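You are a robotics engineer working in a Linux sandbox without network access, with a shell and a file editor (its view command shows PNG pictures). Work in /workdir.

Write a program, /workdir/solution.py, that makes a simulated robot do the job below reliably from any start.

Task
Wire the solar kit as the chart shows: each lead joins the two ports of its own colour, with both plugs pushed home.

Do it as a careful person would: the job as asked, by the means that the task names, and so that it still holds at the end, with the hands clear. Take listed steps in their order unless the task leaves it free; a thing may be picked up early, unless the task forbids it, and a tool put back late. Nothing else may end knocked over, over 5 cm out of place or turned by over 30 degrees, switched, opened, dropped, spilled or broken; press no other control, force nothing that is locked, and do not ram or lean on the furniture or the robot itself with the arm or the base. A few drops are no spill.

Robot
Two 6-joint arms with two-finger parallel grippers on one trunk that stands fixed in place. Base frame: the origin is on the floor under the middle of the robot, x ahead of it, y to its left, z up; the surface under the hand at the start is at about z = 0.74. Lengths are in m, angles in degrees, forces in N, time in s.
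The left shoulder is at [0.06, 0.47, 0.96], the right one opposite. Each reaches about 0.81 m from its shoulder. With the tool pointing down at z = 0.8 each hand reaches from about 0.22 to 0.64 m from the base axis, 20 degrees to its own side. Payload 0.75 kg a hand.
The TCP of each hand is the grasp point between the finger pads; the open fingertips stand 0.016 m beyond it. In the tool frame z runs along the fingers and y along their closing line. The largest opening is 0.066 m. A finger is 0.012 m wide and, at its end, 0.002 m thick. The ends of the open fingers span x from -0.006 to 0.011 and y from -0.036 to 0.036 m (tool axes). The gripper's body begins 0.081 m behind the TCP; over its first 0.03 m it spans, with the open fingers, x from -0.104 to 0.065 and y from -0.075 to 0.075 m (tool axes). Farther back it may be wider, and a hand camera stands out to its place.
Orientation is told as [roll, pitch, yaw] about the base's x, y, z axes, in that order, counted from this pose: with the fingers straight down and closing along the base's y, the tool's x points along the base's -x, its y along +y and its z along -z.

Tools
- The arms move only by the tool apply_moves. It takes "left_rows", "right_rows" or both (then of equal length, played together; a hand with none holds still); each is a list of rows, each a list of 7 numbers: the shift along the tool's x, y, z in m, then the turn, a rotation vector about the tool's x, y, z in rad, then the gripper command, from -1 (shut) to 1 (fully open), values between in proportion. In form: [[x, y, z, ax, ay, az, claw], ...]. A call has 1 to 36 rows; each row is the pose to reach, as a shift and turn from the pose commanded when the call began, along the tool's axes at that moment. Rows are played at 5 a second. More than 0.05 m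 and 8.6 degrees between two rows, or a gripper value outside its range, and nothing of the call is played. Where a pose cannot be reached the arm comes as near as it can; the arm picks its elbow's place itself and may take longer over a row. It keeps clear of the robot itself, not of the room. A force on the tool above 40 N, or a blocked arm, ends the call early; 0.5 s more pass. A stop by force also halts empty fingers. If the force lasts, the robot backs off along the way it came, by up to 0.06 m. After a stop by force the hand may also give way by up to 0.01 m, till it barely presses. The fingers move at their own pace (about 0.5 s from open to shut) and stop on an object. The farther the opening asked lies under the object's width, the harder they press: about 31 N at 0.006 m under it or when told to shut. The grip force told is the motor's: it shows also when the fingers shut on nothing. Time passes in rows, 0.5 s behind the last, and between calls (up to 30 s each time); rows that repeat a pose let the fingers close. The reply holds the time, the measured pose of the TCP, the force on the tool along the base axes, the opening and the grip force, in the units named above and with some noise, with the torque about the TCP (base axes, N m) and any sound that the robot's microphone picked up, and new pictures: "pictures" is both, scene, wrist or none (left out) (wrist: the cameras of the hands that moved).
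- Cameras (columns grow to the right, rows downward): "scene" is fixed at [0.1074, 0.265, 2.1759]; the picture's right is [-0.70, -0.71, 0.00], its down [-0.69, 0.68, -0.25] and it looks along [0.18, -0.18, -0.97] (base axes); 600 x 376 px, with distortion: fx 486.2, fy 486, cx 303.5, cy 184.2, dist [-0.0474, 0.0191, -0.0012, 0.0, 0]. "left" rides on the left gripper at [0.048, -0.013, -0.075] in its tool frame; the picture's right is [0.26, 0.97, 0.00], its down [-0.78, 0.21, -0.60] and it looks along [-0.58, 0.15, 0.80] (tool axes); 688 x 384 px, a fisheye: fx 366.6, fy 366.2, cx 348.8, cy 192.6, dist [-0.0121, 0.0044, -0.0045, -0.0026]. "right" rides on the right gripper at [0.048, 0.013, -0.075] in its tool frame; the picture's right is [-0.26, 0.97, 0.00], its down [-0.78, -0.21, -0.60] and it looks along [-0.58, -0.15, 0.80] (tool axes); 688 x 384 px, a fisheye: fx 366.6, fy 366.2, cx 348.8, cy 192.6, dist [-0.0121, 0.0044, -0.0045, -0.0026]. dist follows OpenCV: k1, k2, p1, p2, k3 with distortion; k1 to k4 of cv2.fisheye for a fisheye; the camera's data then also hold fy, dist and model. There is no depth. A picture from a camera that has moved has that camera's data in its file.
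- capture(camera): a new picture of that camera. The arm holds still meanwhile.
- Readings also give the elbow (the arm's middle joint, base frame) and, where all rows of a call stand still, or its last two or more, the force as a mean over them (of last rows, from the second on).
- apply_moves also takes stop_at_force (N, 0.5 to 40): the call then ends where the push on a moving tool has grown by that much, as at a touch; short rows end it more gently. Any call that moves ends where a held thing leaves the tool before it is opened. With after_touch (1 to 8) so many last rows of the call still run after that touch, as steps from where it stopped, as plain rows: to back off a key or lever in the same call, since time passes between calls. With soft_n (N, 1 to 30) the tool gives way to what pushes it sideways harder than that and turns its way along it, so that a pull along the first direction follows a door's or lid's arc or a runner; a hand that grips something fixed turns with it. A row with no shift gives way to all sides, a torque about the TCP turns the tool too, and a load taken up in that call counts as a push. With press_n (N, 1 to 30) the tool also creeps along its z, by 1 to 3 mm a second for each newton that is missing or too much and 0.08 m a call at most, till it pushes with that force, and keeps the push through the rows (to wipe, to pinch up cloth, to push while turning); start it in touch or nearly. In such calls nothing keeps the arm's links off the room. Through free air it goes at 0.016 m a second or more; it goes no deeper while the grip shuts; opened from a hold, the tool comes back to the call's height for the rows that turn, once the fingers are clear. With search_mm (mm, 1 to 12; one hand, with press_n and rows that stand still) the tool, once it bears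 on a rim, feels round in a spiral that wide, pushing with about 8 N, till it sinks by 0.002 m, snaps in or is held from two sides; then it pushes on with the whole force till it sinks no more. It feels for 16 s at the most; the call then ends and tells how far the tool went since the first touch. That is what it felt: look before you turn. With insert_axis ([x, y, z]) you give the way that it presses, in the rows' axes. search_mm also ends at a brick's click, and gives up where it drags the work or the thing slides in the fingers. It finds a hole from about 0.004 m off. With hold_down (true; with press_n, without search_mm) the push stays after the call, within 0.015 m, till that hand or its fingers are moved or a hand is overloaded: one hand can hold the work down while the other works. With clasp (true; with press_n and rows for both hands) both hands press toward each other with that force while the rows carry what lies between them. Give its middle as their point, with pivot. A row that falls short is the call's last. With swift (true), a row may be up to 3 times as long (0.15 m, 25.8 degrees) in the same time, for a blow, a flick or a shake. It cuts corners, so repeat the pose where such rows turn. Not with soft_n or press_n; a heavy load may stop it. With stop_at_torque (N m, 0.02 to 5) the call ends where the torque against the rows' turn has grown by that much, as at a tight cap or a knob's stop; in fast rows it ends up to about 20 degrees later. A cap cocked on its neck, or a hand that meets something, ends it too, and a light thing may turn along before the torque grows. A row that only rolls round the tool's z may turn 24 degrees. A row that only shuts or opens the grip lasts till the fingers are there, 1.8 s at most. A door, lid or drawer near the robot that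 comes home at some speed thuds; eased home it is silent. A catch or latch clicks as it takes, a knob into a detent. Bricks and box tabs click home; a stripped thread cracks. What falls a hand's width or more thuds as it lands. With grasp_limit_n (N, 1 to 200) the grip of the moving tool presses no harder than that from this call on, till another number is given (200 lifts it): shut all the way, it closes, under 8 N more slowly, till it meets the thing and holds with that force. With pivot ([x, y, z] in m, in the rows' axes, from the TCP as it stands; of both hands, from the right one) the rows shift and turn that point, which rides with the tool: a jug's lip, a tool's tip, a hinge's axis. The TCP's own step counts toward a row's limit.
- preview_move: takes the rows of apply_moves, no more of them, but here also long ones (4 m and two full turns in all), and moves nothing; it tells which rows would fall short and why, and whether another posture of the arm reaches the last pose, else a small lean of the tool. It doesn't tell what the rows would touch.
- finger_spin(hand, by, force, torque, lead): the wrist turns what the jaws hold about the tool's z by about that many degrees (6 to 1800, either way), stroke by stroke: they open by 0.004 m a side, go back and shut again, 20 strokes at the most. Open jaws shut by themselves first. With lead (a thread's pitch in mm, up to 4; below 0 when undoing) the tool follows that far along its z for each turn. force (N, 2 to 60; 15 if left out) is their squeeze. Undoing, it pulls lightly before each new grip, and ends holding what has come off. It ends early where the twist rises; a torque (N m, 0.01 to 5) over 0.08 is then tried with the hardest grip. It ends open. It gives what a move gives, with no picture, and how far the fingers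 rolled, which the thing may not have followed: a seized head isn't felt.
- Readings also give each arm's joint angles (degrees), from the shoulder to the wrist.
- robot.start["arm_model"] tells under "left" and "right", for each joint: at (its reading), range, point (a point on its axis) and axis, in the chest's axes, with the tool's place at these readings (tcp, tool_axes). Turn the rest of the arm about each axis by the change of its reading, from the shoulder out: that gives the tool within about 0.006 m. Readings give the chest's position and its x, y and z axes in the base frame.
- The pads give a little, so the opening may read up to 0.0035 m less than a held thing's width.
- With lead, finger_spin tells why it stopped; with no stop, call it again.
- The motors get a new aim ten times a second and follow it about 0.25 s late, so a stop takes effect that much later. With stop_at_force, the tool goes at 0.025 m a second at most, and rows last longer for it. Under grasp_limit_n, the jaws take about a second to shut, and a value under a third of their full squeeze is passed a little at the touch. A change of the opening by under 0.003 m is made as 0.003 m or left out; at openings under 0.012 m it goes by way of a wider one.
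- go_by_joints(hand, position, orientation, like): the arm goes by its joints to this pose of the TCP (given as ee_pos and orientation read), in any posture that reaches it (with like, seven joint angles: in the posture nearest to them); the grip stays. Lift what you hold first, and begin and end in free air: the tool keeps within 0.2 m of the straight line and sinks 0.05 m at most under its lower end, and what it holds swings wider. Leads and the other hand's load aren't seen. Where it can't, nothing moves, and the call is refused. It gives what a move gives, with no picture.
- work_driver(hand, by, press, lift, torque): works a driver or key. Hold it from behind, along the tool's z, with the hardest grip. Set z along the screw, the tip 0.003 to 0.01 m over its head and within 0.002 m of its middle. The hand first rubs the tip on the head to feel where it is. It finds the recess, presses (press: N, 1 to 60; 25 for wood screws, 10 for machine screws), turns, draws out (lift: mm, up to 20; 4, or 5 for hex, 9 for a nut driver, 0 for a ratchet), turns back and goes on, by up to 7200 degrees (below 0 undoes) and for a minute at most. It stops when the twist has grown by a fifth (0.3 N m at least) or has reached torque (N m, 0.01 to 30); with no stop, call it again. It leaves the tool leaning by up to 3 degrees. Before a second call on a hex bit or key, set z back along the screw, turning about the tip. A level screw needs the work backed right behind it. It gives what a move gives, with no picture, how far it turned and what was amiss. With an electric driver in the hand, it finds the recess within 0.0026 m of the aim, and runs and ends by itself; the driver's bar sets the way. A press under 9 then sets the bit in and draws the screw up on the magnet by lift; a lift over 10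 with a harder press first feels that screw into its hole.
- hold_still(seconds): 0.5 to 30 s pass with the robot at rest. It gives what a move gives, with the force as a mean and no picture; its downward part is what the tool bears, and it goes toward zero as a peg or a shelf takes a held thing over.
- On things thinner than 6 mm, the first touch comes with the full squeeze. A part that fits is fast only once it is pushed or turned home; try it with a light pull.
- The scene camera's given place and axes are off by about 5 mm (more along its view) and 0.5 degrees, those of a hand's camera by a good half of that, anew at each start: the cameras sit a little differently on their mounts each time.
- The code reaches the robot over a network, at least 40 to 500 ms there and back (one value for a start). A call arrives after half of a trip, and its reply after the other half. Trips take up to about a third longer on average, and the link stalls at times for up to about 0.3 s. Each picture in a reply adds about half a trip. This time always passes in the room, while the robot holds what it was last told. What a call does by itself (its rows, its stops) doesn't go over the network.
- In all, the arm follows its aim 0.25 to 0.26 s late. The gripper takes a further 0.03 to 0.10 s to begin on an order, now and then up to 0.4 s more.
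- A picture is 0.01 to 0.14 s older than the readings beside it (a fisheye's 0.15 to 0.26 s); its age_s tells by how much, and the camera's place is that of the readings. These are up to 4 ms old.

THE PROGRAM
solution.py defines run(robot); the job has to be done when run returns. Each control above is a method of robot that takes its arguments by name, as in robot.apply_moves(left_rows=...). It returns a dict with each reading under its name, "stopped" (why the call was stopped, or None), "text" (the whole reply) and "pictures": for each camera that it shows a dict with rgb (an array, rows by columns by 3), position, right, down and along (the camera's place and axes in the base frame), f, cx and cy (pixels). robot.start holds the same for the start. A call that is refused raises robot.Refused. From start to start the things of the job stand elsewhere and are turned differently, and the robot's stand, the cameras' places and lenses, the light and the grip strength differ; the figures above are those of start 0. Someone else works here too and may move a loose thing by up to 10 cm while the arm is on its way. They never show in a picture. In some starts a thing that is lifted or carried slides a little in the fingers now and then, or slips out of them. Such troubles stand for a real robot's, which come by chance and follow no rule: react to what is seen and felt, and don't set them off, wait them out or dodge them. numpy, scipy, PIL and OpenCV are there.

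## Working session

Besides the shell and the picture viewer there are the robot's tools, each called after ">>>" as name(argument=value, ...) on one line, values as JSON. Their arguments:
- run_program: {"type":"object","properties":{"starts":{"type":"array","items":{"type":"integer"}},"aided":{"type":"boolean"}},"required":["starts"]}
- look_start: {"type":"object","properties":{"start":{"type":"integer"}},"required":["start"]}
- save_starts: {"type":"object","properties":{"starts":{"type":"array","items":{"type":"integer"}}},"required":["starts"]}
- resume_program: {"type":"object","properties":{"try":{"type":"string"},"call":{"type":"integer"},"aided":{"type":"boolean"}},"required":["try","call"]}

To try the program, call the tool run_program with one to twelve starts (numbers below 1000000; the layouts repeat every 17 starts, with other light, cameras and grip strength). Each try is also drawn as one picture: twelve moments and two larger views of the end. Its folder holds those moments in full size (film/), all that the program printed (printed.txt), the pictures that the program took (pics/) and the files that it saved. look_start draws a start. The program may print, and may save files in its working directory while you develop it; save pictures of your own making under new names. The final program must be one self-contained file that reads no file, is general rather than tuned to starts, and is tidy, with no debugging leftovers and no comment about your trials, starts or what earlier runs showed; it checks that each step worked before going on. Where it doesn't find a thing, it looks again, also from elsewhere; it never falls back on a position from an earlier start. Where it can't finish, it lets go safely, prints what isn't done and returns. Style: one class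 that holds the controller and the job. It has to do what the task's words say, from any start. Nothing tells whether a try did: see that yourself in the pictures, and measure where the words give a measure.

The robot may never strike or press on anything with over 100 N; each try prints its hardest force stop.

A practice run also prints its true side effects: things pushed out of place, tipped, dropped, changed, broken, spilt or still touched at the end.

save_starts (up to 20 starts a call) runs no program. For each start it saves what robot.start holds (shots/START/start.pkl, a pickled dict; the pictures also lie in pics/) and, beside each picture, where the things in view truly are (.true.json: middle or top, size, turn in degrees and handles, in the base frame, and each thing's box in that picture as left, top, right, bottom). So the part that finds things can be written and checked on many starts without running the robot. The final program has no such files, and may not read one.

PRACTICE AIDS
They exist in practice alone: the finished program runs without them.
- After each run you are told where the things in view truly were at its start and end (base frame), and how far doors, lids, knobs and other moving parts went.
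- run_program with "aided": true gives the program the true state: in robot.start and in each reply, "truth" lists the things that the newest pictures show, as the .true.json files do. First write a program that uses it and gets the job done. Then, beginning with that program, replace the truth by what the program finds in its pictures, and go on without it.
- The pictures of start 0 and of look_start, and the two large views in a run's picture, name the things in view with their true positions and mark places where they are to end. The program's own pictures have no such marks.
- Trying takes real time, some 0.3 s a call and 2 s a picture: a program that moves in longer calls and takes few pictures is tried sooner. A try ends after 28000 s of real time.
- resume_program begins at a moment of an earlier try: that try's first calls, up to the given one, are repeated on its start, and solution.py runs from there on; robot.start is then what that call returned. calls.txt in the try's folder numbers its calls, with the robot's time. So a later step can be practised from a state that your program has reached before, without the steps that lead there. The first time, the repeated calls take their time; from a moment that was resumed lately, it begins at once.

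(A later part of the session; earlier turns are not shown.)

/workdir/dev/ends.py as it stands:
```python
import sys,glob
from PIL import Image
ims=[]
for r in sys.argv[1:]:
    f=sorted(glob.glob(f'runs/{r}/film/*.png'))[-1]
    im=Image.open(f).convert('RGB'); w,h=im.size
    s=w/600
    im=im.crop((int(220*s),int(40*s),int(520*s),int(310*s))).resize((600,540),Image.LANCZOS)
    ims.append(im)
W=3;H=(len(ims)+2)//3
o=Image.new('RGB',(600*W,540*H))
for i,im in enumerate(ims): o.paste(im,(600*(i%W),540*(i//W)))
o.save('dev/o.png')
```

View /workdir/dev/close_a.png

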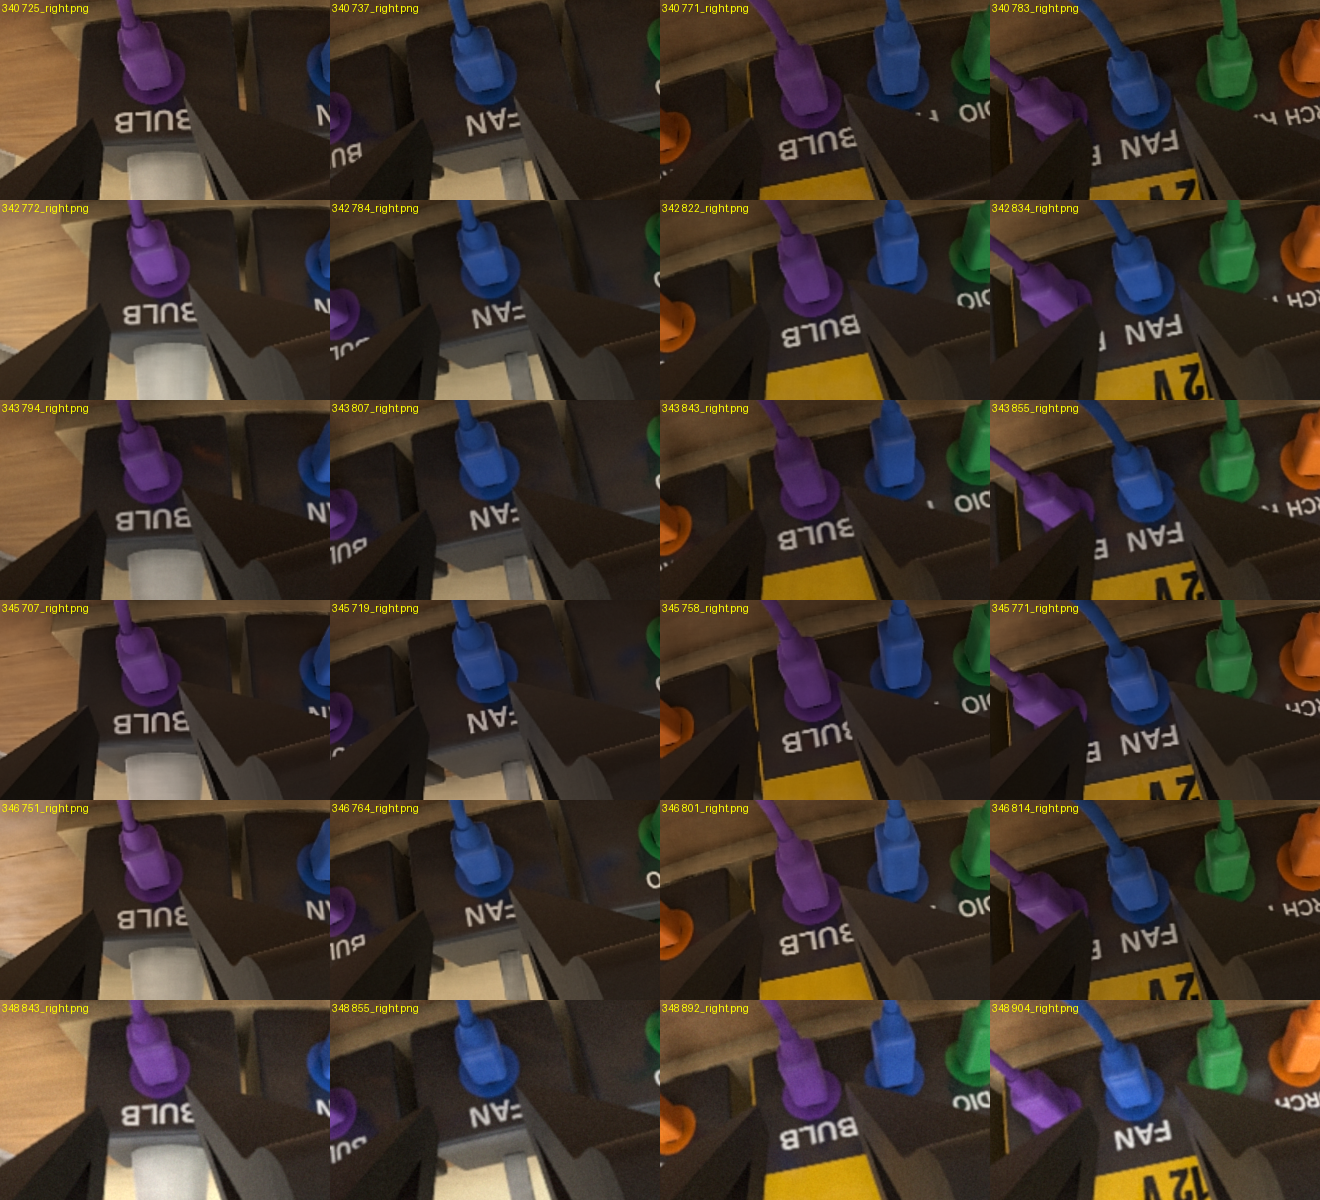

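View /workdir/dev/close_b.png

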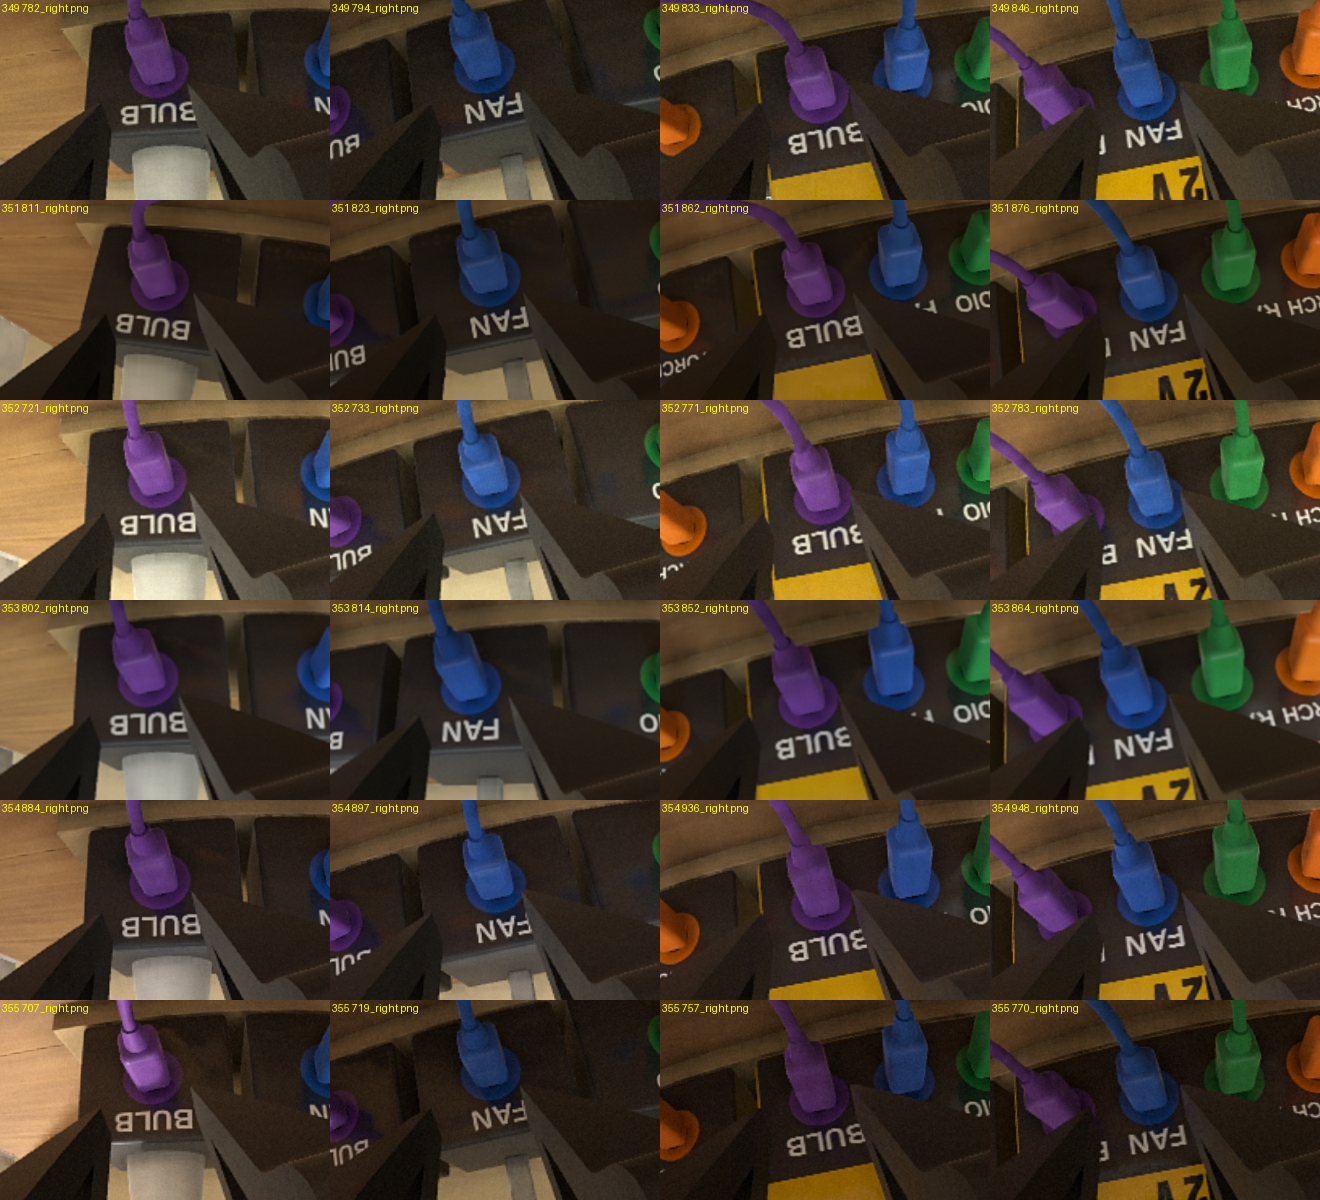

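```bash
cd /workdir && python dev/ends.py 041_start340 041_start342 041_start343 041_start345 041_start346 041_start348 && cp dev/o.png dev/ends_a.png; python dev/ends.py 041_start349 041_start351 041_start352 041_start353 041_start354 041_start355 && cp dev/o.png dev/ends_b.png; head -c 1200 runs/041_start354/calls.txt; echo; for r in 343 348 349 351 353 354; do echo == $r; grep -niE "stop|force|block|left the|thud" runs/041_start$r/calls.txt | cut -c1-260 | head -20; done; cat dev/why.py
```

```text
1 2.7 s apply_moves
2 3.0 s capture
3 3.9 s capture
4 8.0 s apply_moves
5 8.2 s capture
6 9.2 s capture
7 13.5 s apply_moves
8 13.7 s capture
9 14.8 s capture
10 18.5 s apply_moves
11 18.8 s capture
12 19.6 s capture
13 22.6 s apply_moves
14 22.9 s capture
15 23.9 s capture
16 27.5 s apply_moves
17 27.7 s capture
18 28.6 s capture
19 32.9 s apply_moves
20 33.2 s capture
21 34.1 s capture
22 36.0 s apply_moves
23 40.5 s apply_moves
24 40.7 s capture
25 41.3 s capture
26 43.9 s apply_moves
27 44.2 s capture
28 44.7 s capture
29 47.1 s apply_moves
30 47.4 s capture
31 47.9 s capture
32 50.5 s apply_moves
33 50.8 s capture
34 51.3 s capture
35 60.5 s apply_moves
36 67.7 s apply_moves
37 68.0 s capture
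38 69.8 s apply_moves
39 71.3 s apply_moves
40 72.4 s apply_moves
41 73.8 s apply_moves
42 78.6 s apply_moves
43 85.7 s apply_moves
44 87.3 s apply_moves
45 95.4 s apply_moves
46 96.8 s apply_moves
47 98.2 s apply_moves
48 99.8 s apply_moves
49 101.6 s apply_moves
50 102.8 s apply_moves
51 109.0 s apply_moves
52 109.2 s capture
53 109.7 s capture
54 112.3 s apply_moves
55 112.6 s capture
56 113.1 s capture
57 115.5 s apply_moves
58 115.8 s capture
59 116.3 s capture
60 118.9 s apply_moves
== 343
== 348
== 349
== 351
== 353
== 354
exec(open('/workdir/dev/env.py').read())
def state(run,n):
    w=SolarKitWiring(Fake(int(run.split('start')[1]))); vars(w).update(pickle.load(open(f'/workdir/runs/{run}/ck_{n}.pkl','rb'))); return w
if __name__=='__main__':
    w=state(sys.argv[1],int(sys.argv[2])); lead=w.leads[sys.argv[3]]
    print({h:w.arm[h].points[1] for h in HANDS}, w.face[:3,3], np.degrees(w.errors['left'][:6]))
    out = FIRST_LANE + LANE_WIDTH * np.arange(4); lanes = w.middle + np.r_[-out, 0, out]; places = np.array([w.lane_place(a) for a in lanes])
    for grip in w.cord_grips(lead,True):
        print(grip.hand,'worth',grip.worth,'spot',grip.spot[:3,3],'pinch',heading(grip.pinch),'hold',np.degrees(Rotation.from_matrix((inverse(grip.pinch)@grip.grasp@FINGERS_DOWN)[:3,:3]).as_euler('xyz')))
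        def steps(shares): return np.array([frame(grip.length * np.array([x, 0, z])) for x, z in shares])
        laying = shifted(places, 0.025 - 0.92 * grip.length, 0, 0.012)[:, None] @ steps(LAYING)
        pinches = np.hstack([[grip.pinch @ steps(LIFTING)] * len(places), laying])
        leans = np.array(list(product(range(-60, 61, 12), range(-30, 31, 10))))
        holds = np.array([turned(*lean) for lean in leans]) @ inverse(grip.pinch) @ grip.grasp
        poses = pinches[:, :, None] @ holds
        margin = w.margin(grip.hand, poses)
        worth = np.where(margin > 2, np.minimum(margin, 6) - np.hypot(*leans.T) / 4, -np.inf)
        for a,options,worths,m in zip(lanes,poses,worth,margin):
            route = options[np.arange(len(options)), worths.argmax(1)]
            swing = np.abs(np.diff(w.posture(grip.hand, [grip.grasp, *route]), axis=0)).max(1)
            if m.max(1).min()>-20: print('  %.2f'%a,m.max(1).round(),np.degrees(swing).round())
```

View /workdir/dev/ends_a.png

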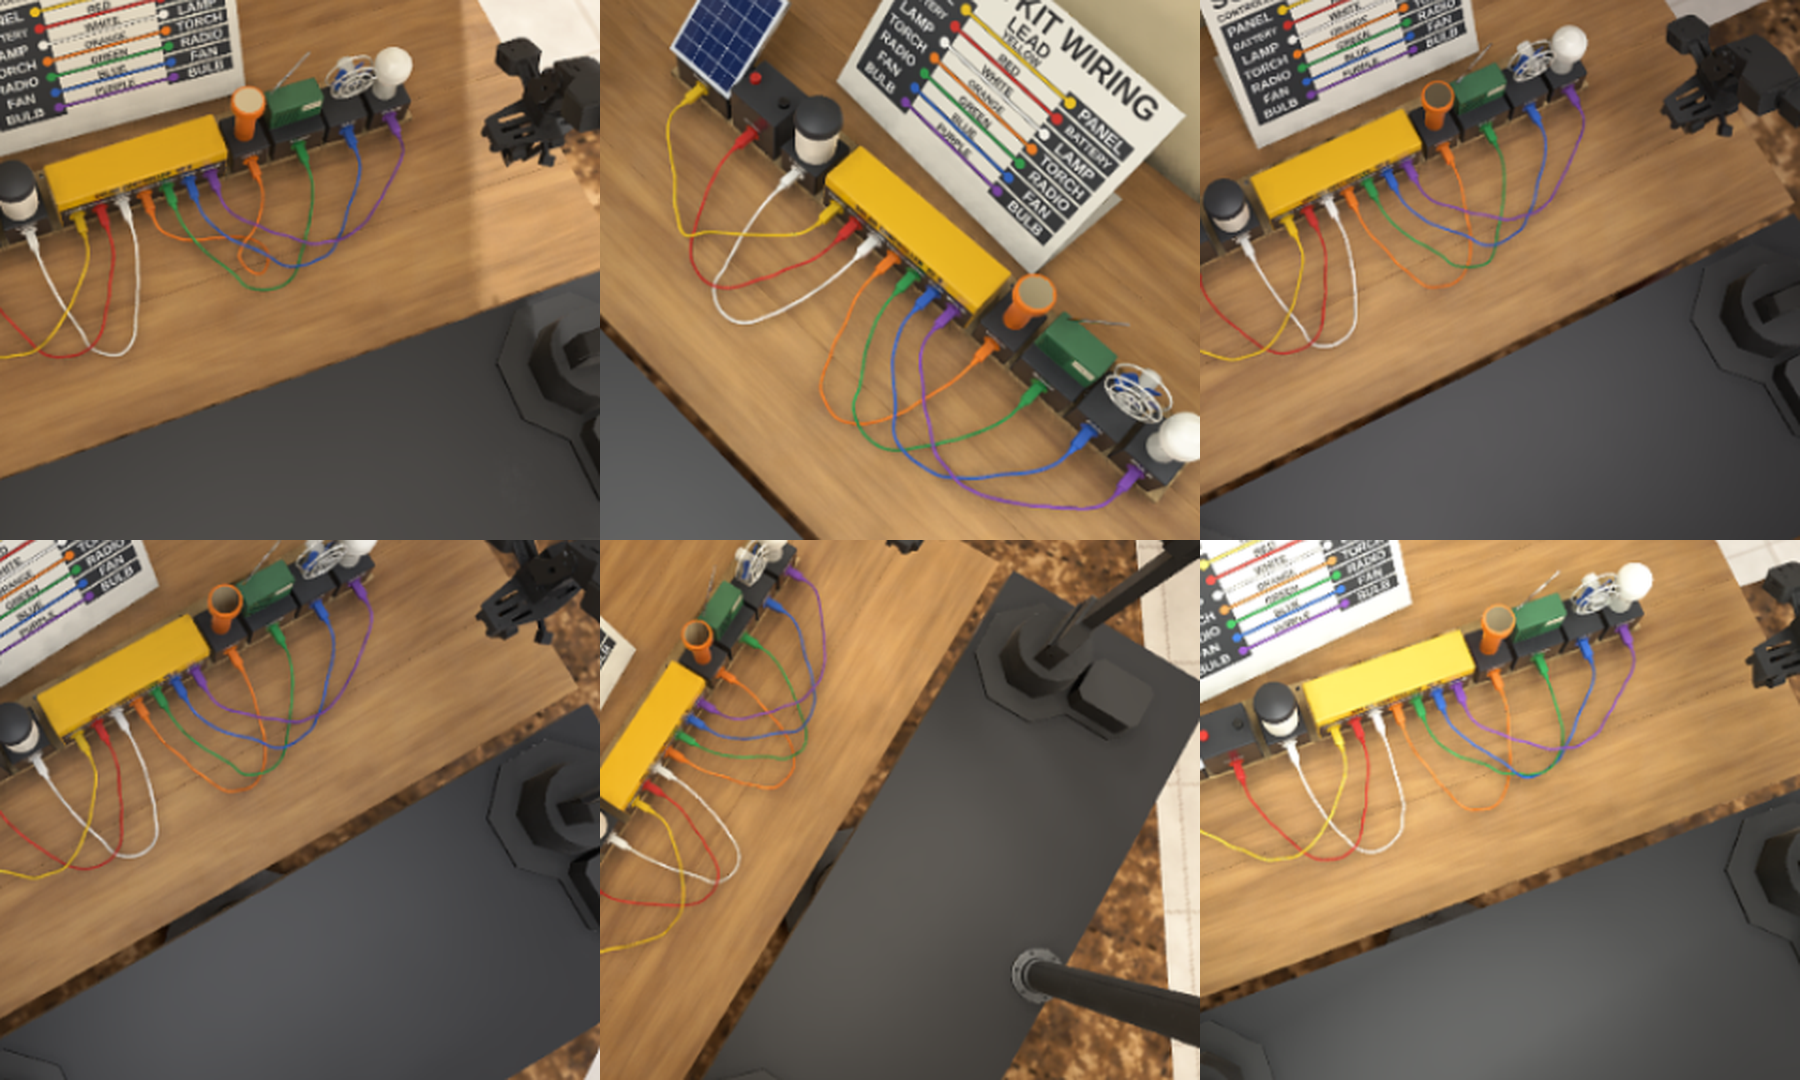

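View /workdir/dev/ends_b.png

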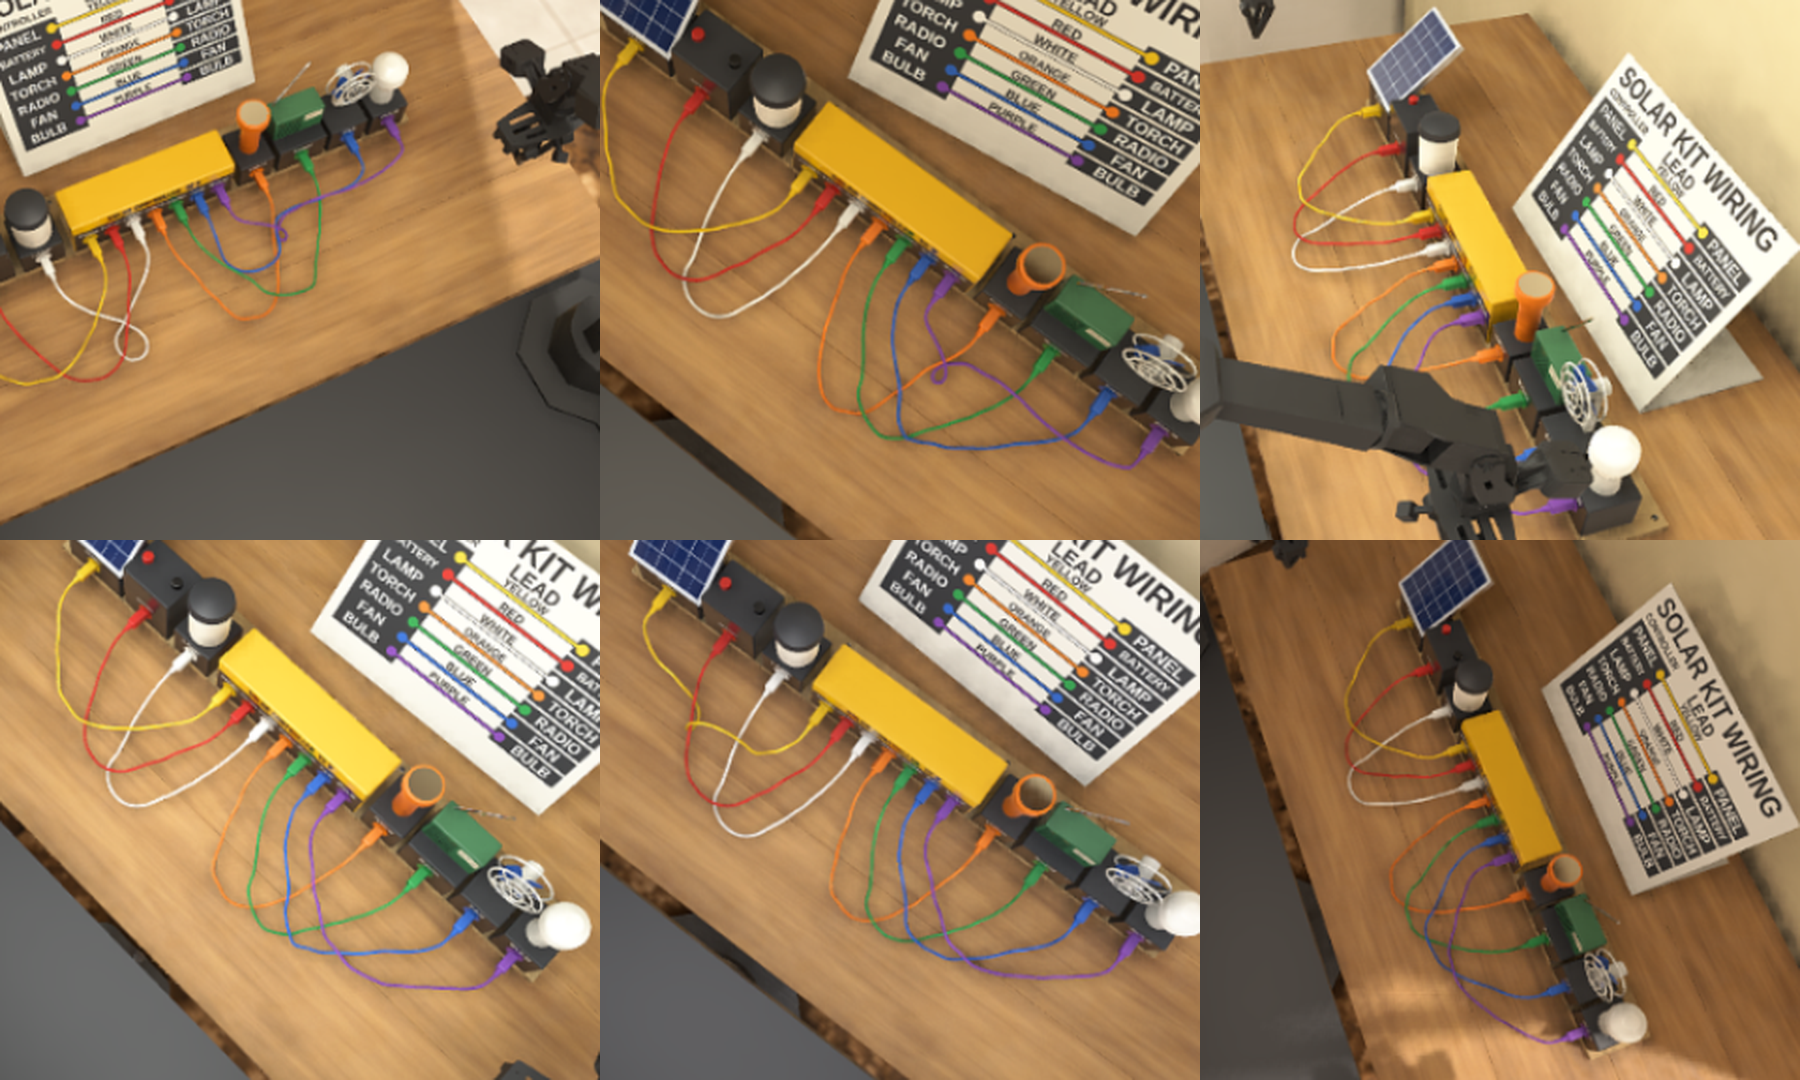

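```bash
cd /workdir; cat dev/pat.py; cat dev/mont.py; for r in 353 354; do echo == $r; python dev/pat.py 041_start$r | cut -c1-2000 | head -120; cat runs/041_start$r/printed.txt; done
```

```text
import sys
for r in sys.argv[1:]:
    L=[l.split() for l in open(f'runs/{r}/calls.txt') if l[0].isdigit()]
    out=[];n=0
    for l in L:
        if l[-1]=='capture':
            if n>1: out.append(f'{n}@{l[0]}')
            n=0
        else: n+=1
    print(r,' '.join(out));print()
import sys,glob,os
from PIL import Image, ImageDraw
r=sys.argv[1]; names=sys.argv[2:]
W,H=560,312
o=Image.new('RGB',(3*W,H*((len(names)+2)//3)))
for i,n in enumerate(names):
    f=glob.glob(f'runs/{r}/pics/{int(n):03d}_*.png')[0]
    im=Image.open(f).convert('RGB').resize((W,H),Image.LANCZOS)
    ImageDraw.Draw(im).text((2,2),os.path.basename(f),fill='cyan')
    o.paste(im,(i%3*W,i//3*H))
o.save('dev/o.png')
== 353
041_start353 2@45 14@72 15@100 5@118 2@131 15@147 5@165 15@193 15@221 2@234 14@249 2@262 15@278 14@305 15@333 2@346 15@362 5@382 13@396 5@406 13@420 2@423 5@431 14@446 5@456 15@472 2@475 5@483 17@501 5@511 14@526 5@536 14@551 6@562 14@577 6@588 14@603 5@613 14@628 5@638 13@652 5@662 14@677 6@688 14@703 5@715 14@730 9@742 9@754 9@766 10@779 9@791 9@803 10@816 8@827 2@830 9@840 11@854 9@866 9@878 9@890 9@902

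the right hand was stopped on its way
the right hand was stopped on its way
All leads are wired.
== 354
041_start354 2@24 2@37 14@52 2@65 15@81 3@95 14@110 2@123 15@139 14@166 5@184 2@197 15@213 2@228 2@243 14@270 5@288 5@306 5@324 2@337 15@353 5@373 14@388 5@398 15@414 2@417 5@425 14@440 5@450 13@464 2@467 2@470 2@483 14@498 2@511 5@519 14@534 5@544 14@559 2@562 5@570 13@584 6@595 15@611 6@624 13@638 5@648 15@664 5@674 14@689 2@694 2@707 14@722 2@735 5@743 14@758 6@769 16@786 5@798 14@813 9@825 10@838 10@851 10@864 9@876 9@888 8@899 8@910 2@913 9@923 10@936 10@949 9@961 9@973 9@985

the left hand was stopped on its way
the yellow cord is not where it was
the yellow cord is not where it was
the left hand was stopped on its way
the left hand was stopped on its way
the left hand was stopped on its way
All leads are wired.
```

```bash
cd /workdir && sed -n '174,186p;278,290p;296,308p;314,326p' runs/041_start354/calls.txt | tr '\n' ';'; echo; sed -n '108,120p;155,167p' runs/041_start353/calls.txt | tr '\n' ';'; ls runs/041_start354/pics | tr '\n' ' ' | cut -c1-3500
```

```text
174 363.0 s apply_moves;175 363.2 s capture;176 363.7 s capture;177 374.0 s apply_moves;178 374.2 s capture;179 376.0 s apply_moves;180 377.4 s apply_moves;181 378.7 s apply_moves;182 380.3 s apply_moves;183 387.3 s apply_moves;184 387.6 s capture;185 388.1 s capture;186 390.7 s apply_moves;278 559.0 s apply_moves;279 559.3 s capture;280 559.8 s capture;281 567.0 s apply_moves;282 567.3 s capture;283 569.1 s apply_moves;284 570.5 s apply_moves;285 572.0 s apply_moves;286 573.8 s apply_moves;287 578.2 s apply_moves;288 578.5 s capture;289 578.9 s capture;290 581.6 s apply_moves;296 588.2 s apply_moves;297 588.5 s capture;298 588.9 s capture;299 597.4 s apply_moves;300 597.8 s capture;301 599.6 s apply_moves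;302 601.0 s apply_moves;303 602.3 s apply_moves;304 603.9 s apply_moves;305 609.7 s apply_moves;306 610.0 s capture;307 610.4 s capture;308 613.1 s apply_moves;314 619.8 s apply_moves;315 620.0 s capture;316 620.5 s capture;317 627.5 s apply_moves;318 627.7 s capture;319 629.6 s apply_moves;320 631.0 s apply_moves;321 632.3 s apply_moves;322 634.0 s apply_moves;323 638.0 s apply_moves;324 638.3 s capture;325 638.7 s capture;326 641.4 s apply_moves;
108 215.9 s apply_moves;109 216.3 s capture;110 216.9 s capture;111 225.3 s apply_moves;112 225.7 s capture;113 227.6 s apply_moves;114 229.0 s apply_moves;115 230.4 s apply_moves;116 232.1 s apply_moves;117 235.4 s apply_moves;118 235.7 s capture;119 236.2 s capture;120 239.1 s apply_moves;155 317.6 s apply_moves;156 317.9 s capture;157 318.6 s capture;158 326.5 s apply_moves;159 326.9 s capture;160 328.8 s apply_moves;161 330.3 s apply_moves;162 331.7 s apply_moves;163 333.4 s apply_moves;164 336.2 s apply_moves;165 336.6 s capture;166 337.2 s capture;167 339.9 s apply_moves;000_left.json 000_left.png 000_right.json 000_right.png 000_scene.json 000_scene.png 002_left.json 002_left.png 003_right.json 003_right.png 006_left.json 006_left.png 007_right.json 007_right.png 010_left.json 010_left.png 011_right.json 011_right.png 014_left.json 014_left.png 015_right.json 015_right.png 017_left.json 017_left.png 018_right.json 018_right.png 021_left.json 021_left.png 022_right.json 022_right.png 025_left.json 025_left.png 026_right.json 026_right.png 030_left.json 030_left.png 031_right.json 031_right.png 033_left.json 033_left.png 034_right.json 034_right.png 037_left.json 037_left.png 038_right.json 038_right.png 040_left.json 040_left.png 041_right.json 041_right.png 046_left.json 046_left.png 066_left.json 066_left.png 067_right.json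 067_right.png 069_left.json 069_left.png 070_right.json 070_right.png 073_left.json 073_left.png 074_right.json 074_right.png 076_left.json 076_left.png 077_right.json 077_right.png 081_right.json 081_right.png 1011_left.json 1011_left.png 1013_left.json 1013_left.png 101_left.json 101_left.png 1023_left.json 1023_left.png 1025_left.json 1025_left.png 102_right.json 102_right.png 1035_left.json 1035_left.png 1037_left.json 1037_left.png 1047_left.json 1047_left.png 104_left.json 104_left.png 105_right.json 105_right.png 107_left.json 107_left.png 108_right.json 108_right.png 111_left.json 111_left.png 112_right.json 112_right.png 117_right.json 117_right.png 135_left.json 135_left.png 136_right.json 136_right.png 139_left.json 139_left.png 140_right.json 140_right.png 142_left.json 142_left.png 143_right.json 143_right.png 145_left.json 145_left.png 146_right.json 146_right.png 150_left.json 150_left.png 168_left.json 168_left.png 169_right.json 169_right.png 172_left.json 172_left.png 173_right.json 173_right.png 175_left.json 175_left.png 176_right.json 176_right.png 178_left.json 178_left.png 179_right.json 179_right.png 182_right.json 182_right.png 198_left.json 198_left.png 199_right.json 199_right.png 201_left.json 201_left.png 202_right.json 202_right.png 204_left.json 204_left.png 205_right.json 205_right.png 208_left.json 208_left.png 209_right.json 209_right.png 211_left.json 211_left.png 218_left.json 218_left.png 219_right.json 219_right.png 221_left.json 221_left.png 222_right.json 222_right.png 224_left.json 224_left.png 225_right.json 225_right.png 227_left.json 227_left.png 228_right.json 228_right.png 232_left.json 232_left.png 249_left.json 249_left.png 251_right.json 251_right.png 253_left.json 253_left.png 254_right.json 254_right.png 256_left.json 256_left.png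 257_right.json 257_right.png 259_left.json 259_left.png 260_right.json 260_right.png 262_left.json 262_left.png 265_left.json 265_left.png 266_right.json 266_right.png 269_left.json 269_left.png 270_right.json 270_right.png 272_left.json 272_left.png 273_right.json 273_right.png 275_left.json 275_left.png 276_right.json 276_right.png 278_left.json 278_left.png 281_left.json 281_left.png 282_right.json 282_right.png 285_left.json 285_left.png 286_right.json 286_right.png 288_left.json 288_left.png 289_right.json 289_right.png 291_left.json 291_left.png 292_right.json 292_right.png 294_right.json 294_right.png 310_left.json 310_left.png 311_right.json 311_right.png 313_left.json 313_left.png 314_right.json 314_right.png 316_left.json 316_left.png 317_right.json 317_right.png 320_left.json 320_left.png 321_right.json 321_right.png 323_left.json 323_left.png 329_left.json 329_left.png 330_right.json 330_right
```

```bash
cd /workdir && ls src; cat src/b_robot.py; sed -n 1,110p src/a_head.py
```

```text
a_head.py
a_plug.py
b_robot.py
b_zjob.py
z_dev.py


class SolarKitWiring:
    """Controller for both arms, and the job."""

    def __init__(self, robot):
        self.robot = robot
        self.reading = robot.start
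        chest = np.array(robot.start["chest position"])
        self.arm = {hand: read_arm(robot.start["arm_model"][hand], chest) for hand in HANDS}
        self.errors = {hand: np.zeros(len(ERROR_SPREAD)) for hand in HANDS}
        self.aim = {hand: self.read_pose(hand) for hand in HANDS}
        self.goal = dict(self.aim)
        self.lag = {hand: np.zeros(6) for hand in HANDS}
        self.opening = {hand: FULL_OPENING for hand in HANDS}
        self.face = np.eye(4)
        self.middle = 0.0
        self.ports = []
        self.sightings = []
        self.lanes = {}
        self.leads = {}
        self.litter = np.zeros((0, 3))
        self.whereabouts = {}
        self.bad_spots = np.zeros((0, 3))
        self.held = {}
        self.snapped = False

    # ------------------------------------------------------------ where the hands are

    def joints(self, hand):
        return np.radians(self.reading[hand + "_joint angles"])[JOINTS]

    def read_pose(self, hand):
        angles, place = self.reading[hand + "_orientation"], self.reading[hand + "_ee_pos"]
        return turned(*angles, at=place) @ FINGERS_DOWN

    def correction(self, hand, angles, errors=None):
        """The motion from a hand's pose as the motors read it to its true pose."""
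        arm, errors = self.arm[hand], self.errors[hand] if errors is None else errors
        true = mounting(arm, errors) @ links(arm, angles + errors[:6])[-1]
        return true @ np.linalg.inv(links(arm, angles)[-1])

    def pose(self, hand):
        return self.correction(hand, self.joints(hand)) @ self.read_pose(hand)

    def posture(self, hand, poses):
        """Joint readings for a true tool pose, or a stack of them."""
        arm, errors = self.arm[hand], self.errors[hand]
        return solve_joints(arm, inverse(mounting(arm, errors)) @ poses) - errors[:6]

    def margin(self, hand, poses):
        """Degrees that the joints have to spare at these poses; below zero where one is barred."""
        corners = np.einsum("...ij,kj->...ki", poses, GRIPPER_CORNERS)[..., :3]
        depth, along, _ = np.moveaxis(carried(inverse(self.face), corners), -1, 0)
        tall = np.abs(along - self.middle) > CONTROLLER_HALF_WIDTH
        floor = np.select([tall & (depth > 0.014), tall & (depth > -0.002), depth > -0.004,
                           corners[..., 0] < STAND_FRONT], OBSTACLE_TOPS, TABLE + 0.02)
        margin = joint_margin(self.arm[hand], self.posture(hand, poses))
        return np.where((corners[..., 2] > floor).all(-1), margin, -180)

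    def margin_along(self, hand, first, last):
        """The same for straight strokes, on which the wrist must not swing round."""
        swing = np.abs(self.posture(hand, first) - self.posture(hand, last)).max(-1)
        margin = np.minimum(self.margin(hand, first), self.margin(hand, last))
        return np.where(swing < 1.0, margin, -180)

    def reachable(self, hand, poses):
        return [pose for pose in poses if not np.isnan(self.posture(hand, pose)).any()]

    # ------------------------------------------------------------ moving

    def path(self, hand, goals, pace):
        """Commands through the goals: straight where the joints allow, turning by the joints."""
        arm, pose = self.arm[hand], self.aim[hand]
        angles = solve_joints(arm, pose)
        if not np.abs(angles - self.joints(hand)).max() < 0.5:
            angles = self.joints(hand)
        commands = []
        for goal in goals:
            end = self.posture(hand, goal)
            if np.isnan(end).any():
                raise Trouble(f"the {hand} hand cannot reach {np.round(goal[:3, 3], 3)}")
            target = nudged(inverse(self.correction(hand, end)) @ goal, self.lag[hand])
            first, last = gap(pose, tool_at(arm, angles)), gap(target, tool_at(arm, end))

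            def poses(count, straight):
                shares = np.linspace(0, 1, count + 1)
                stack = np.array([nudged(tool_at(arm, angles + share * (end - angles)),
                                         first + share * (last - first)) for share in shares])
                if straight:
                    stack[:, :3, 3] = np.linspace(pose[:3, 3], target[:3, 3], count + 1)
                return stack

            straight = joint_margin(arm, solve_joints(arm, poses(20, True)[2:-2])).min() > 0
            fine = poses(20, straight)
            steps = 20 * np.array([gap(*pair) for pair in zip(fine[1:], fine)])
            shift, turn = np.linalg.norm(steps.reshape(-1, 2, 3), axis=2).max(0)
            count = int(1 + max(shift / pace, turn / 0.135, np.abs(end - angles).max() / 0.16))
            commands += list(poses(count, straight)[1:])
            pose, angles = target, end
        return commands

    def play(self, commands, **options):
        """One call of apply_moves. Tells whether all of its rows were played."""
        rows = {}
        for hand, poses in commands.items():
            claw = float(np.clip(2 * self.opening[hand] / FULL_OPENING - 1, -1, 1))
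            steps = [gap(inverse(self.aim[hand]) @ pose, np.eye(4)) for pose in poses]
            rows[hand + "_rows"] = [step.tolist() + [claw] for step in steps]
        try:
            self.reading = self.robot.apply_moves(**rows, **options)
        except self.robot.Refused as refusal:
            raise Trouble(f"a move was refused: {refusal}") from None
        for sound in re.findall(r"\b(snap|pop)\b", self.reading["text"]):
            self.snapped = sound == "snap"
            for port in self.ports:
                port.sure &= self.snapped
        for hand in HANDS:
            if self.reading["stopped"]:
                self.aim[hand] = self.read_pose(hand)
            elif hand in commands:
                self.aim[hand] = commands[hand][-1]
        return not self.reading["stopped"] and "out of reach" not in self.reading["text"]

    def move(self, goals, pace=0.035, rest=0, **options):
        """Take the hands through their lists of true poses. Tells whether they got through."""
        commands = {hand: self.path(hand, poses, pace) or [self.aim[hand]]
                    for hand, poses in goals.items()}
        count = max(map(len, commands.values())) + rest
        for hand, poses in commands.items():
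            poses += poses[-1:] * (count - len(poses))
            self.goal[hand] = goals[hand][-1] if goals[hand] else self.goal[hand]
        for first in range(0, count, 36):
            if not self.play({hand: poses[first:first + 36] for hand, poses in commands.items()},
                             **options):
                return False
        return True

    def settle(self, hand, share=1.0):
        """Learn how far the arm rests from its goal, so that the next move makes up for it."""
        miss = gap(self.goal[hand], self.pose(hand))
        self.lag[hand] = np.clip(self.lag[hand] + share * miss, -MOST_LAG, MOST_LAG)

    def stroke(self, hand, *goals, pace=0.012):
        if not self.move({hand: list(goals)}, pace, rest=1):
            raise Trouble(f"the {hand} hand was stopped on its way")

    def set_fingers(self, hand, opening):
        self.opening[hand] = opening
        self.move({hand: []}, rest=2)

    # ------------------------------------------------------------ looking and calibrating

    def look(self, hand, at_ports=False):
        """A new picture of a hand's camera; one of the ports also refines the calibration."""
        view = self.take_in(hand, self.robot.capture(camera=hand)["pictures"][hand])
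        if at_ports and self.note_rings(view):
            self.calibrate()
            view.pose = self.camera(hand, view.joints, view.read, self.errors[hand])
        return view

    def take_in(self, hand, picture):
        read = np.eye(4)
        axes = np.array([picture["right"], picture["down"], picture["along"]]).T
        read[:3, :3], read[:3, 3] = Rotation.from_matrix(axes).as_matrix(), picture["position"]
        view = Record(hand=hand, rgb=np.asarray(picture["rgb"], np.float32), read=read,
                      joints=self.joints(hand), lens=np.r_[np.flip(picture["dist"]), 1.0],
                      focal=np.array([picture["f"], picture["fy"]]),
                      middle=np.array([picture["cx"], picture["cy"]]))
        view.smooth, view.likeness = cv2.GaussianBlur(view.rgb, (0, 0), 0.7), {}
        view.labels = lead_pixels(view.smooth)
        view.pose = self.camera(hand, view.joints, read, self.errors[hand])
        return view

    def camera(self, hand, angles, read, errors):
        return self.correction(hand, angles, errors) @ read @ frame(errors[6:9], errors[9:12])

    def note_rings(self, view):
        """Match the rings in a picture with the ports, adding ports not seen before."""
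        count = len(self.sightings)
        for ring in find_rings(view, self.face):
            depth, along, height = carried(inverse(self.face), ring.place)
            known = len(self.sightings) > 20
            if abs(ring.place[2] - TABLE - PORT_HEIGHT) > 0.035 or ring.place[0] > 0.7 or (
                    known and np.hypot(depth, height) > 0.025):
                continue
            colour = colour_name(ring.rgb)
            same = [port for port in self.ports
                    if port.colour == colour and abs(port.along - along) < 0.06]
            if not same:
                same = [Record(colour=colour, along=along, index=len(self.ports), seen=0,
                               roll=0, grip=None, home=False, sure=False)]
                self.ports += same
            same[0].seen += 1
            self.sightings.append(Record(
                hand=view.hand, joints=view.joints, read=view.read, port=same[0].index,
                colour=colour, rgb=ring.rgb, ray=ring.ray @ view.pose[:3, :3],
                range=np.linalg.norm(ring.place - view.pose[:3, 3])))
        return len(self.sightings) > count

    def calibrate(self):
        """Fit the errors of arms and cameras, and the row of ports, to all sightings of rings."""
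        count, stacks = 2 * len(ERROR_SPREAD), {}
        for hand in HANDS:
            seen = [vars(s) for s in self.sightings if s.hand == hand]
            if seen:
                stacks[hand] = Record(**{key: np.array([s[key] for s in seen]) for key in seen[0]})

        def unpack(values):
            errors, (x, yaw), along = np.split(values, [count, count + 2])
            face = frame((x, 0, TABLE + PORT_HEIGHT), (0, 0, yaw))
            return dict(zip(HANDS, errors.reshape(2, -1))), face, along

        def misfit(values):
            errors, face, along = unpack(values)
            parts = [[face[1, 0] / 0.2], *(errors[hand] / ERROR_SPREAD for hand in HANDS)]
            for hand, seen in stacks.items():
                eyes = self.camera(hand, seen.joints, seen.read, errors[hand])
                offset = face[:3, 3] + np.outer(along[seen.port], face[:3, 1]) - eyes[:, :3, 3]
                local = np.einsum("nij,ni->nj", eyes[:, :3, :3], offset)
                miss = np.r_[(unit(local) - seen.ray).ravel() / 0.002,
                             (np.linalg.norm(local, axis=1) / seen.range - 1) / 0.03]
                parts.append(miss / (1 + (miss / 2.8) ** 2) ** 0.25)
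            return np.concatenate(parts)

        start = np.r_[self.errors["left"], self.errors["right"], self.face[0, 3] or 0.55,
                      np.radians(heading(self.face)), [port.along for port in self.ports]]
        self.errors, self.face, along = unpack(
            least_squares(misfit, start, x_scale=0.01, max_nfev=15).x)
        for port, place in zip(self.ports, along):
            port.along = place
"""Wire the solar kit: each lead joins the two ports of its own colour.

The hand cameras and the joints are calibrated on the ports' rings. The leads are then lifted by
their cords and laid out side by side before their ports. Each plug is gripped by its sides,
measured in the fingers, pushed home till it snaps, and at the end pressed and looked at again.
"""
import re
from contextlib import suppress
from itertools import product
from types import SimpleNamespace as Record

import cv2
import numpy as np
from scipy import ndimage
from scipy.optimize import least_squares
from scipy.sparse.csgraph import connected_components, dijkstra, minimum_spanning_tree
from scipy.spatial import KDTree, distance_matrix
from scipy.spatial.transform import Rotation

HANDS = ("left", "right")
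SIDE = {"left": 1, "right": -1}
JOINTS = [0, 1, 3, 4, 5, 6]
FINGERS_DOWN = np.diag([-1.0, 1.0, -1.0, 1.0])
FULL_OPENING = 0.066
MOST_LAG = np.array([0.02, 0.02, 0.02, 0.05, 0.05, 0.05])
JOINT_STIFFNESS = np.array([70.0, 130.0, 180.0, 55.0, 150.0, 30.0])
MOST_WAIST_TORQUE = 8.0
UPWARD_STIFFNESS = 10000.0
# Usual errors of an arm: its six joints, its camera's place and turn, its mount's height and tilt.
ERROR_SPREAD = np.r_[np.radians([1.5, 1, 1, 2, 3, 3]), [0.003] * 3, [0.006] * 3,
                     0.003, 0.004, 0.004]

# The kit's parts (m). A plug's frame lies in the middle of its body, with x toward the pin.
TABLE = 0.74
PORT_HEIGHT = 0.042
RING_RADIUS = 0.0127
BODY = np.array([0.015, 0.007, 0.007])
ROUNDING = 0.0025
PIN_LENGTH, PIN_RADIUS = 0.010, 0.0024
SLEEVE_LENGTH, SLEEVE_RADII = 0.010, (0.0045, 0.0032)
PIN_TIP = np.array([BODY[0] + PIN_LENGTH, 0, 0])
SLEEVE_END = np.array([-BODY[0] - SLEEVE_LENGTH, 0, 0])
LEAD_REACH, HALF_LEAD = 0.40, 0.217
LYING, CORD_LYING = TABLE + BODY[2], TABLE + 0.003
TABLE_DEPTH, TABLE_HALF_WIDTH = 0.326, 0.65
WOOD, GLOSS = (167, 121, 75), (200, 185, 165)
COLOURS = {
    "yellow": (200, 156, 28), "red": (175, 48, 38), "white": (205, 196, 182),
    "orange": (195, 97, 32), "green": (52, 122, 59), "blue": (58, 88, 150),
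    "purple": (108, 56, 130),
}
LABEL = {colour: index for index, colour in enumerate(COLOURS)}
LEAST_TINT = {"yellow": 6, "red": 11, "white": 6, "orange": 3, "green": 9, "blue": 8, "purple": 7}
CONTROLLER_HALF_WIDTH = 0.14
STAND_FRONT = 0.183
OBSTACLE_TOPS = (0.945, 0.915, 0.845, 0.915)
GRIPPER_CORNERS = np.array([
    (x, side * y, z, 1) for side in (-1, 1) for z in (-0.081, -0.135)
    for x, y in ((-0.104, 0.025), (-0.03, 0.075), (0.03, 0.075), (0.065, 0.04))])

# Camera stations for the left hand, mirrored for the right: x, y, z, lean, yaw and roll.
STATIONS = [(0.36, 0.33, 0.92, 22, 0, 0), (0.42, 0.40, 0.87, 20, -20, 12),
            (0.43, 0.30, 0.84, 30, 25, -15), (0.42, 0.24, 0.88, 36, -5, 20),
            (0.44, 0.16, 0.85, 38, 20, -10), (0.42, 0.10, 0.84, 18, -20, 0),
            (0.45, 0.05, 0.86, 38, 0, 15)]
SWEEP = (0.09, 0.265, 0.44, 0.62)
FIRST_LANE, LANE_WIDTH, LANE_DEPTH = 0.125, 0.12, 0.085
TRAVEL_HEIGHT, CARRY_HEIGHT = 0.87, 0.815
# The ways of a hand that holds a cord, ahead and up in shares of the length that hangs from it.
LIFTING = ((0.03, 0.25), (0.2, 0.7), (0.35, 1.3))
LAYING = ((0.88, 1.25), (1, 0.92), (0.75, 0.85), (0.45, 0.63), (0.15, 0.25), (0, 0.04), (-0.07, 0))
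CORD_OPENING = 0.016
GRIP_POINT = (-0.004, 0, 0.012)
LEANS = (47, 44, 40, 35, 30, 26)
NARROW_OPENING, PORT_OPENING = 0.025, 0.031
FINGERTIP, FINGER_WIDTH, FINGER_THICKNESS = (-0.002, 0, 0.016), 0.012, 0.0025
# Strokes toward a port: how far short of home each ends, and the share of its miss that is learnt.
APPROACH = ((0.046, 1), (0.027, 0.7), (0.020, 0.5), (0.0155, 0.5), (0.012, 0.5), (0.0095, 0.5))
PIN_DEPTH = 0.007
PUSH_FORCES = (7, 12, 16, 20, 23, 26, 29)
FIRM_PUSH = 29
DOWN_SHARE, DOWN_STIFFNESS = 0.4, 2500.0
PULL_FORCES = (12, 20, 27, 33, 39, 45)

# How far a plug may be from where it is expected, along and about its own axes.
DOUBT_FOUND = np.r_[0.005, 0.005, 0.001, np.radians([2, 2, 15])]
DOUBT_LYING = np.r_[0.005, 0.005, 0.0015, np.radians([2, 3, 10])]
DOUBT_PROPPED = np.r_[0.004, 0.004, 0.003, np.radians([12, 7, 10])]
DOUBT_HELD = np.r_[0.003, 0.0015, 0.003, np.radians([1.5, 6, 1.5])]
DOUBT_SEATED = np.r_[0.005, 0.0005, 0.0005, np.radians([4, 1, 1])]
DOUBT_STARTED = np.r_[0.004, 0.0015, 0.001, np.radians([4, 4, 4])]


class Trouble(Exception):
    """A step did not work."""


# ---------------------------------------------------------------- geometry

def frame(position=(0, 0, 0), turn=(0, 0, 0)):
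    """Pose from a position and a rotation vector."""
    pose = np.eye(4)
    pose[:3, :3] = cv2.Rodrigues(np.array(turn, float))[0]
    pose[:3, 3] = position
    return pose


def turned(roll=0.0, pitch=0.0, yaw=0.0, at=(0, 0, 0)):
    """Pose from angles in degrees about the fixed x, y and z axes."""
    return frame(at, Rotation.from_euler("xyz", [roll, pitch, yaw], degrees=True).as_rotvec())
```

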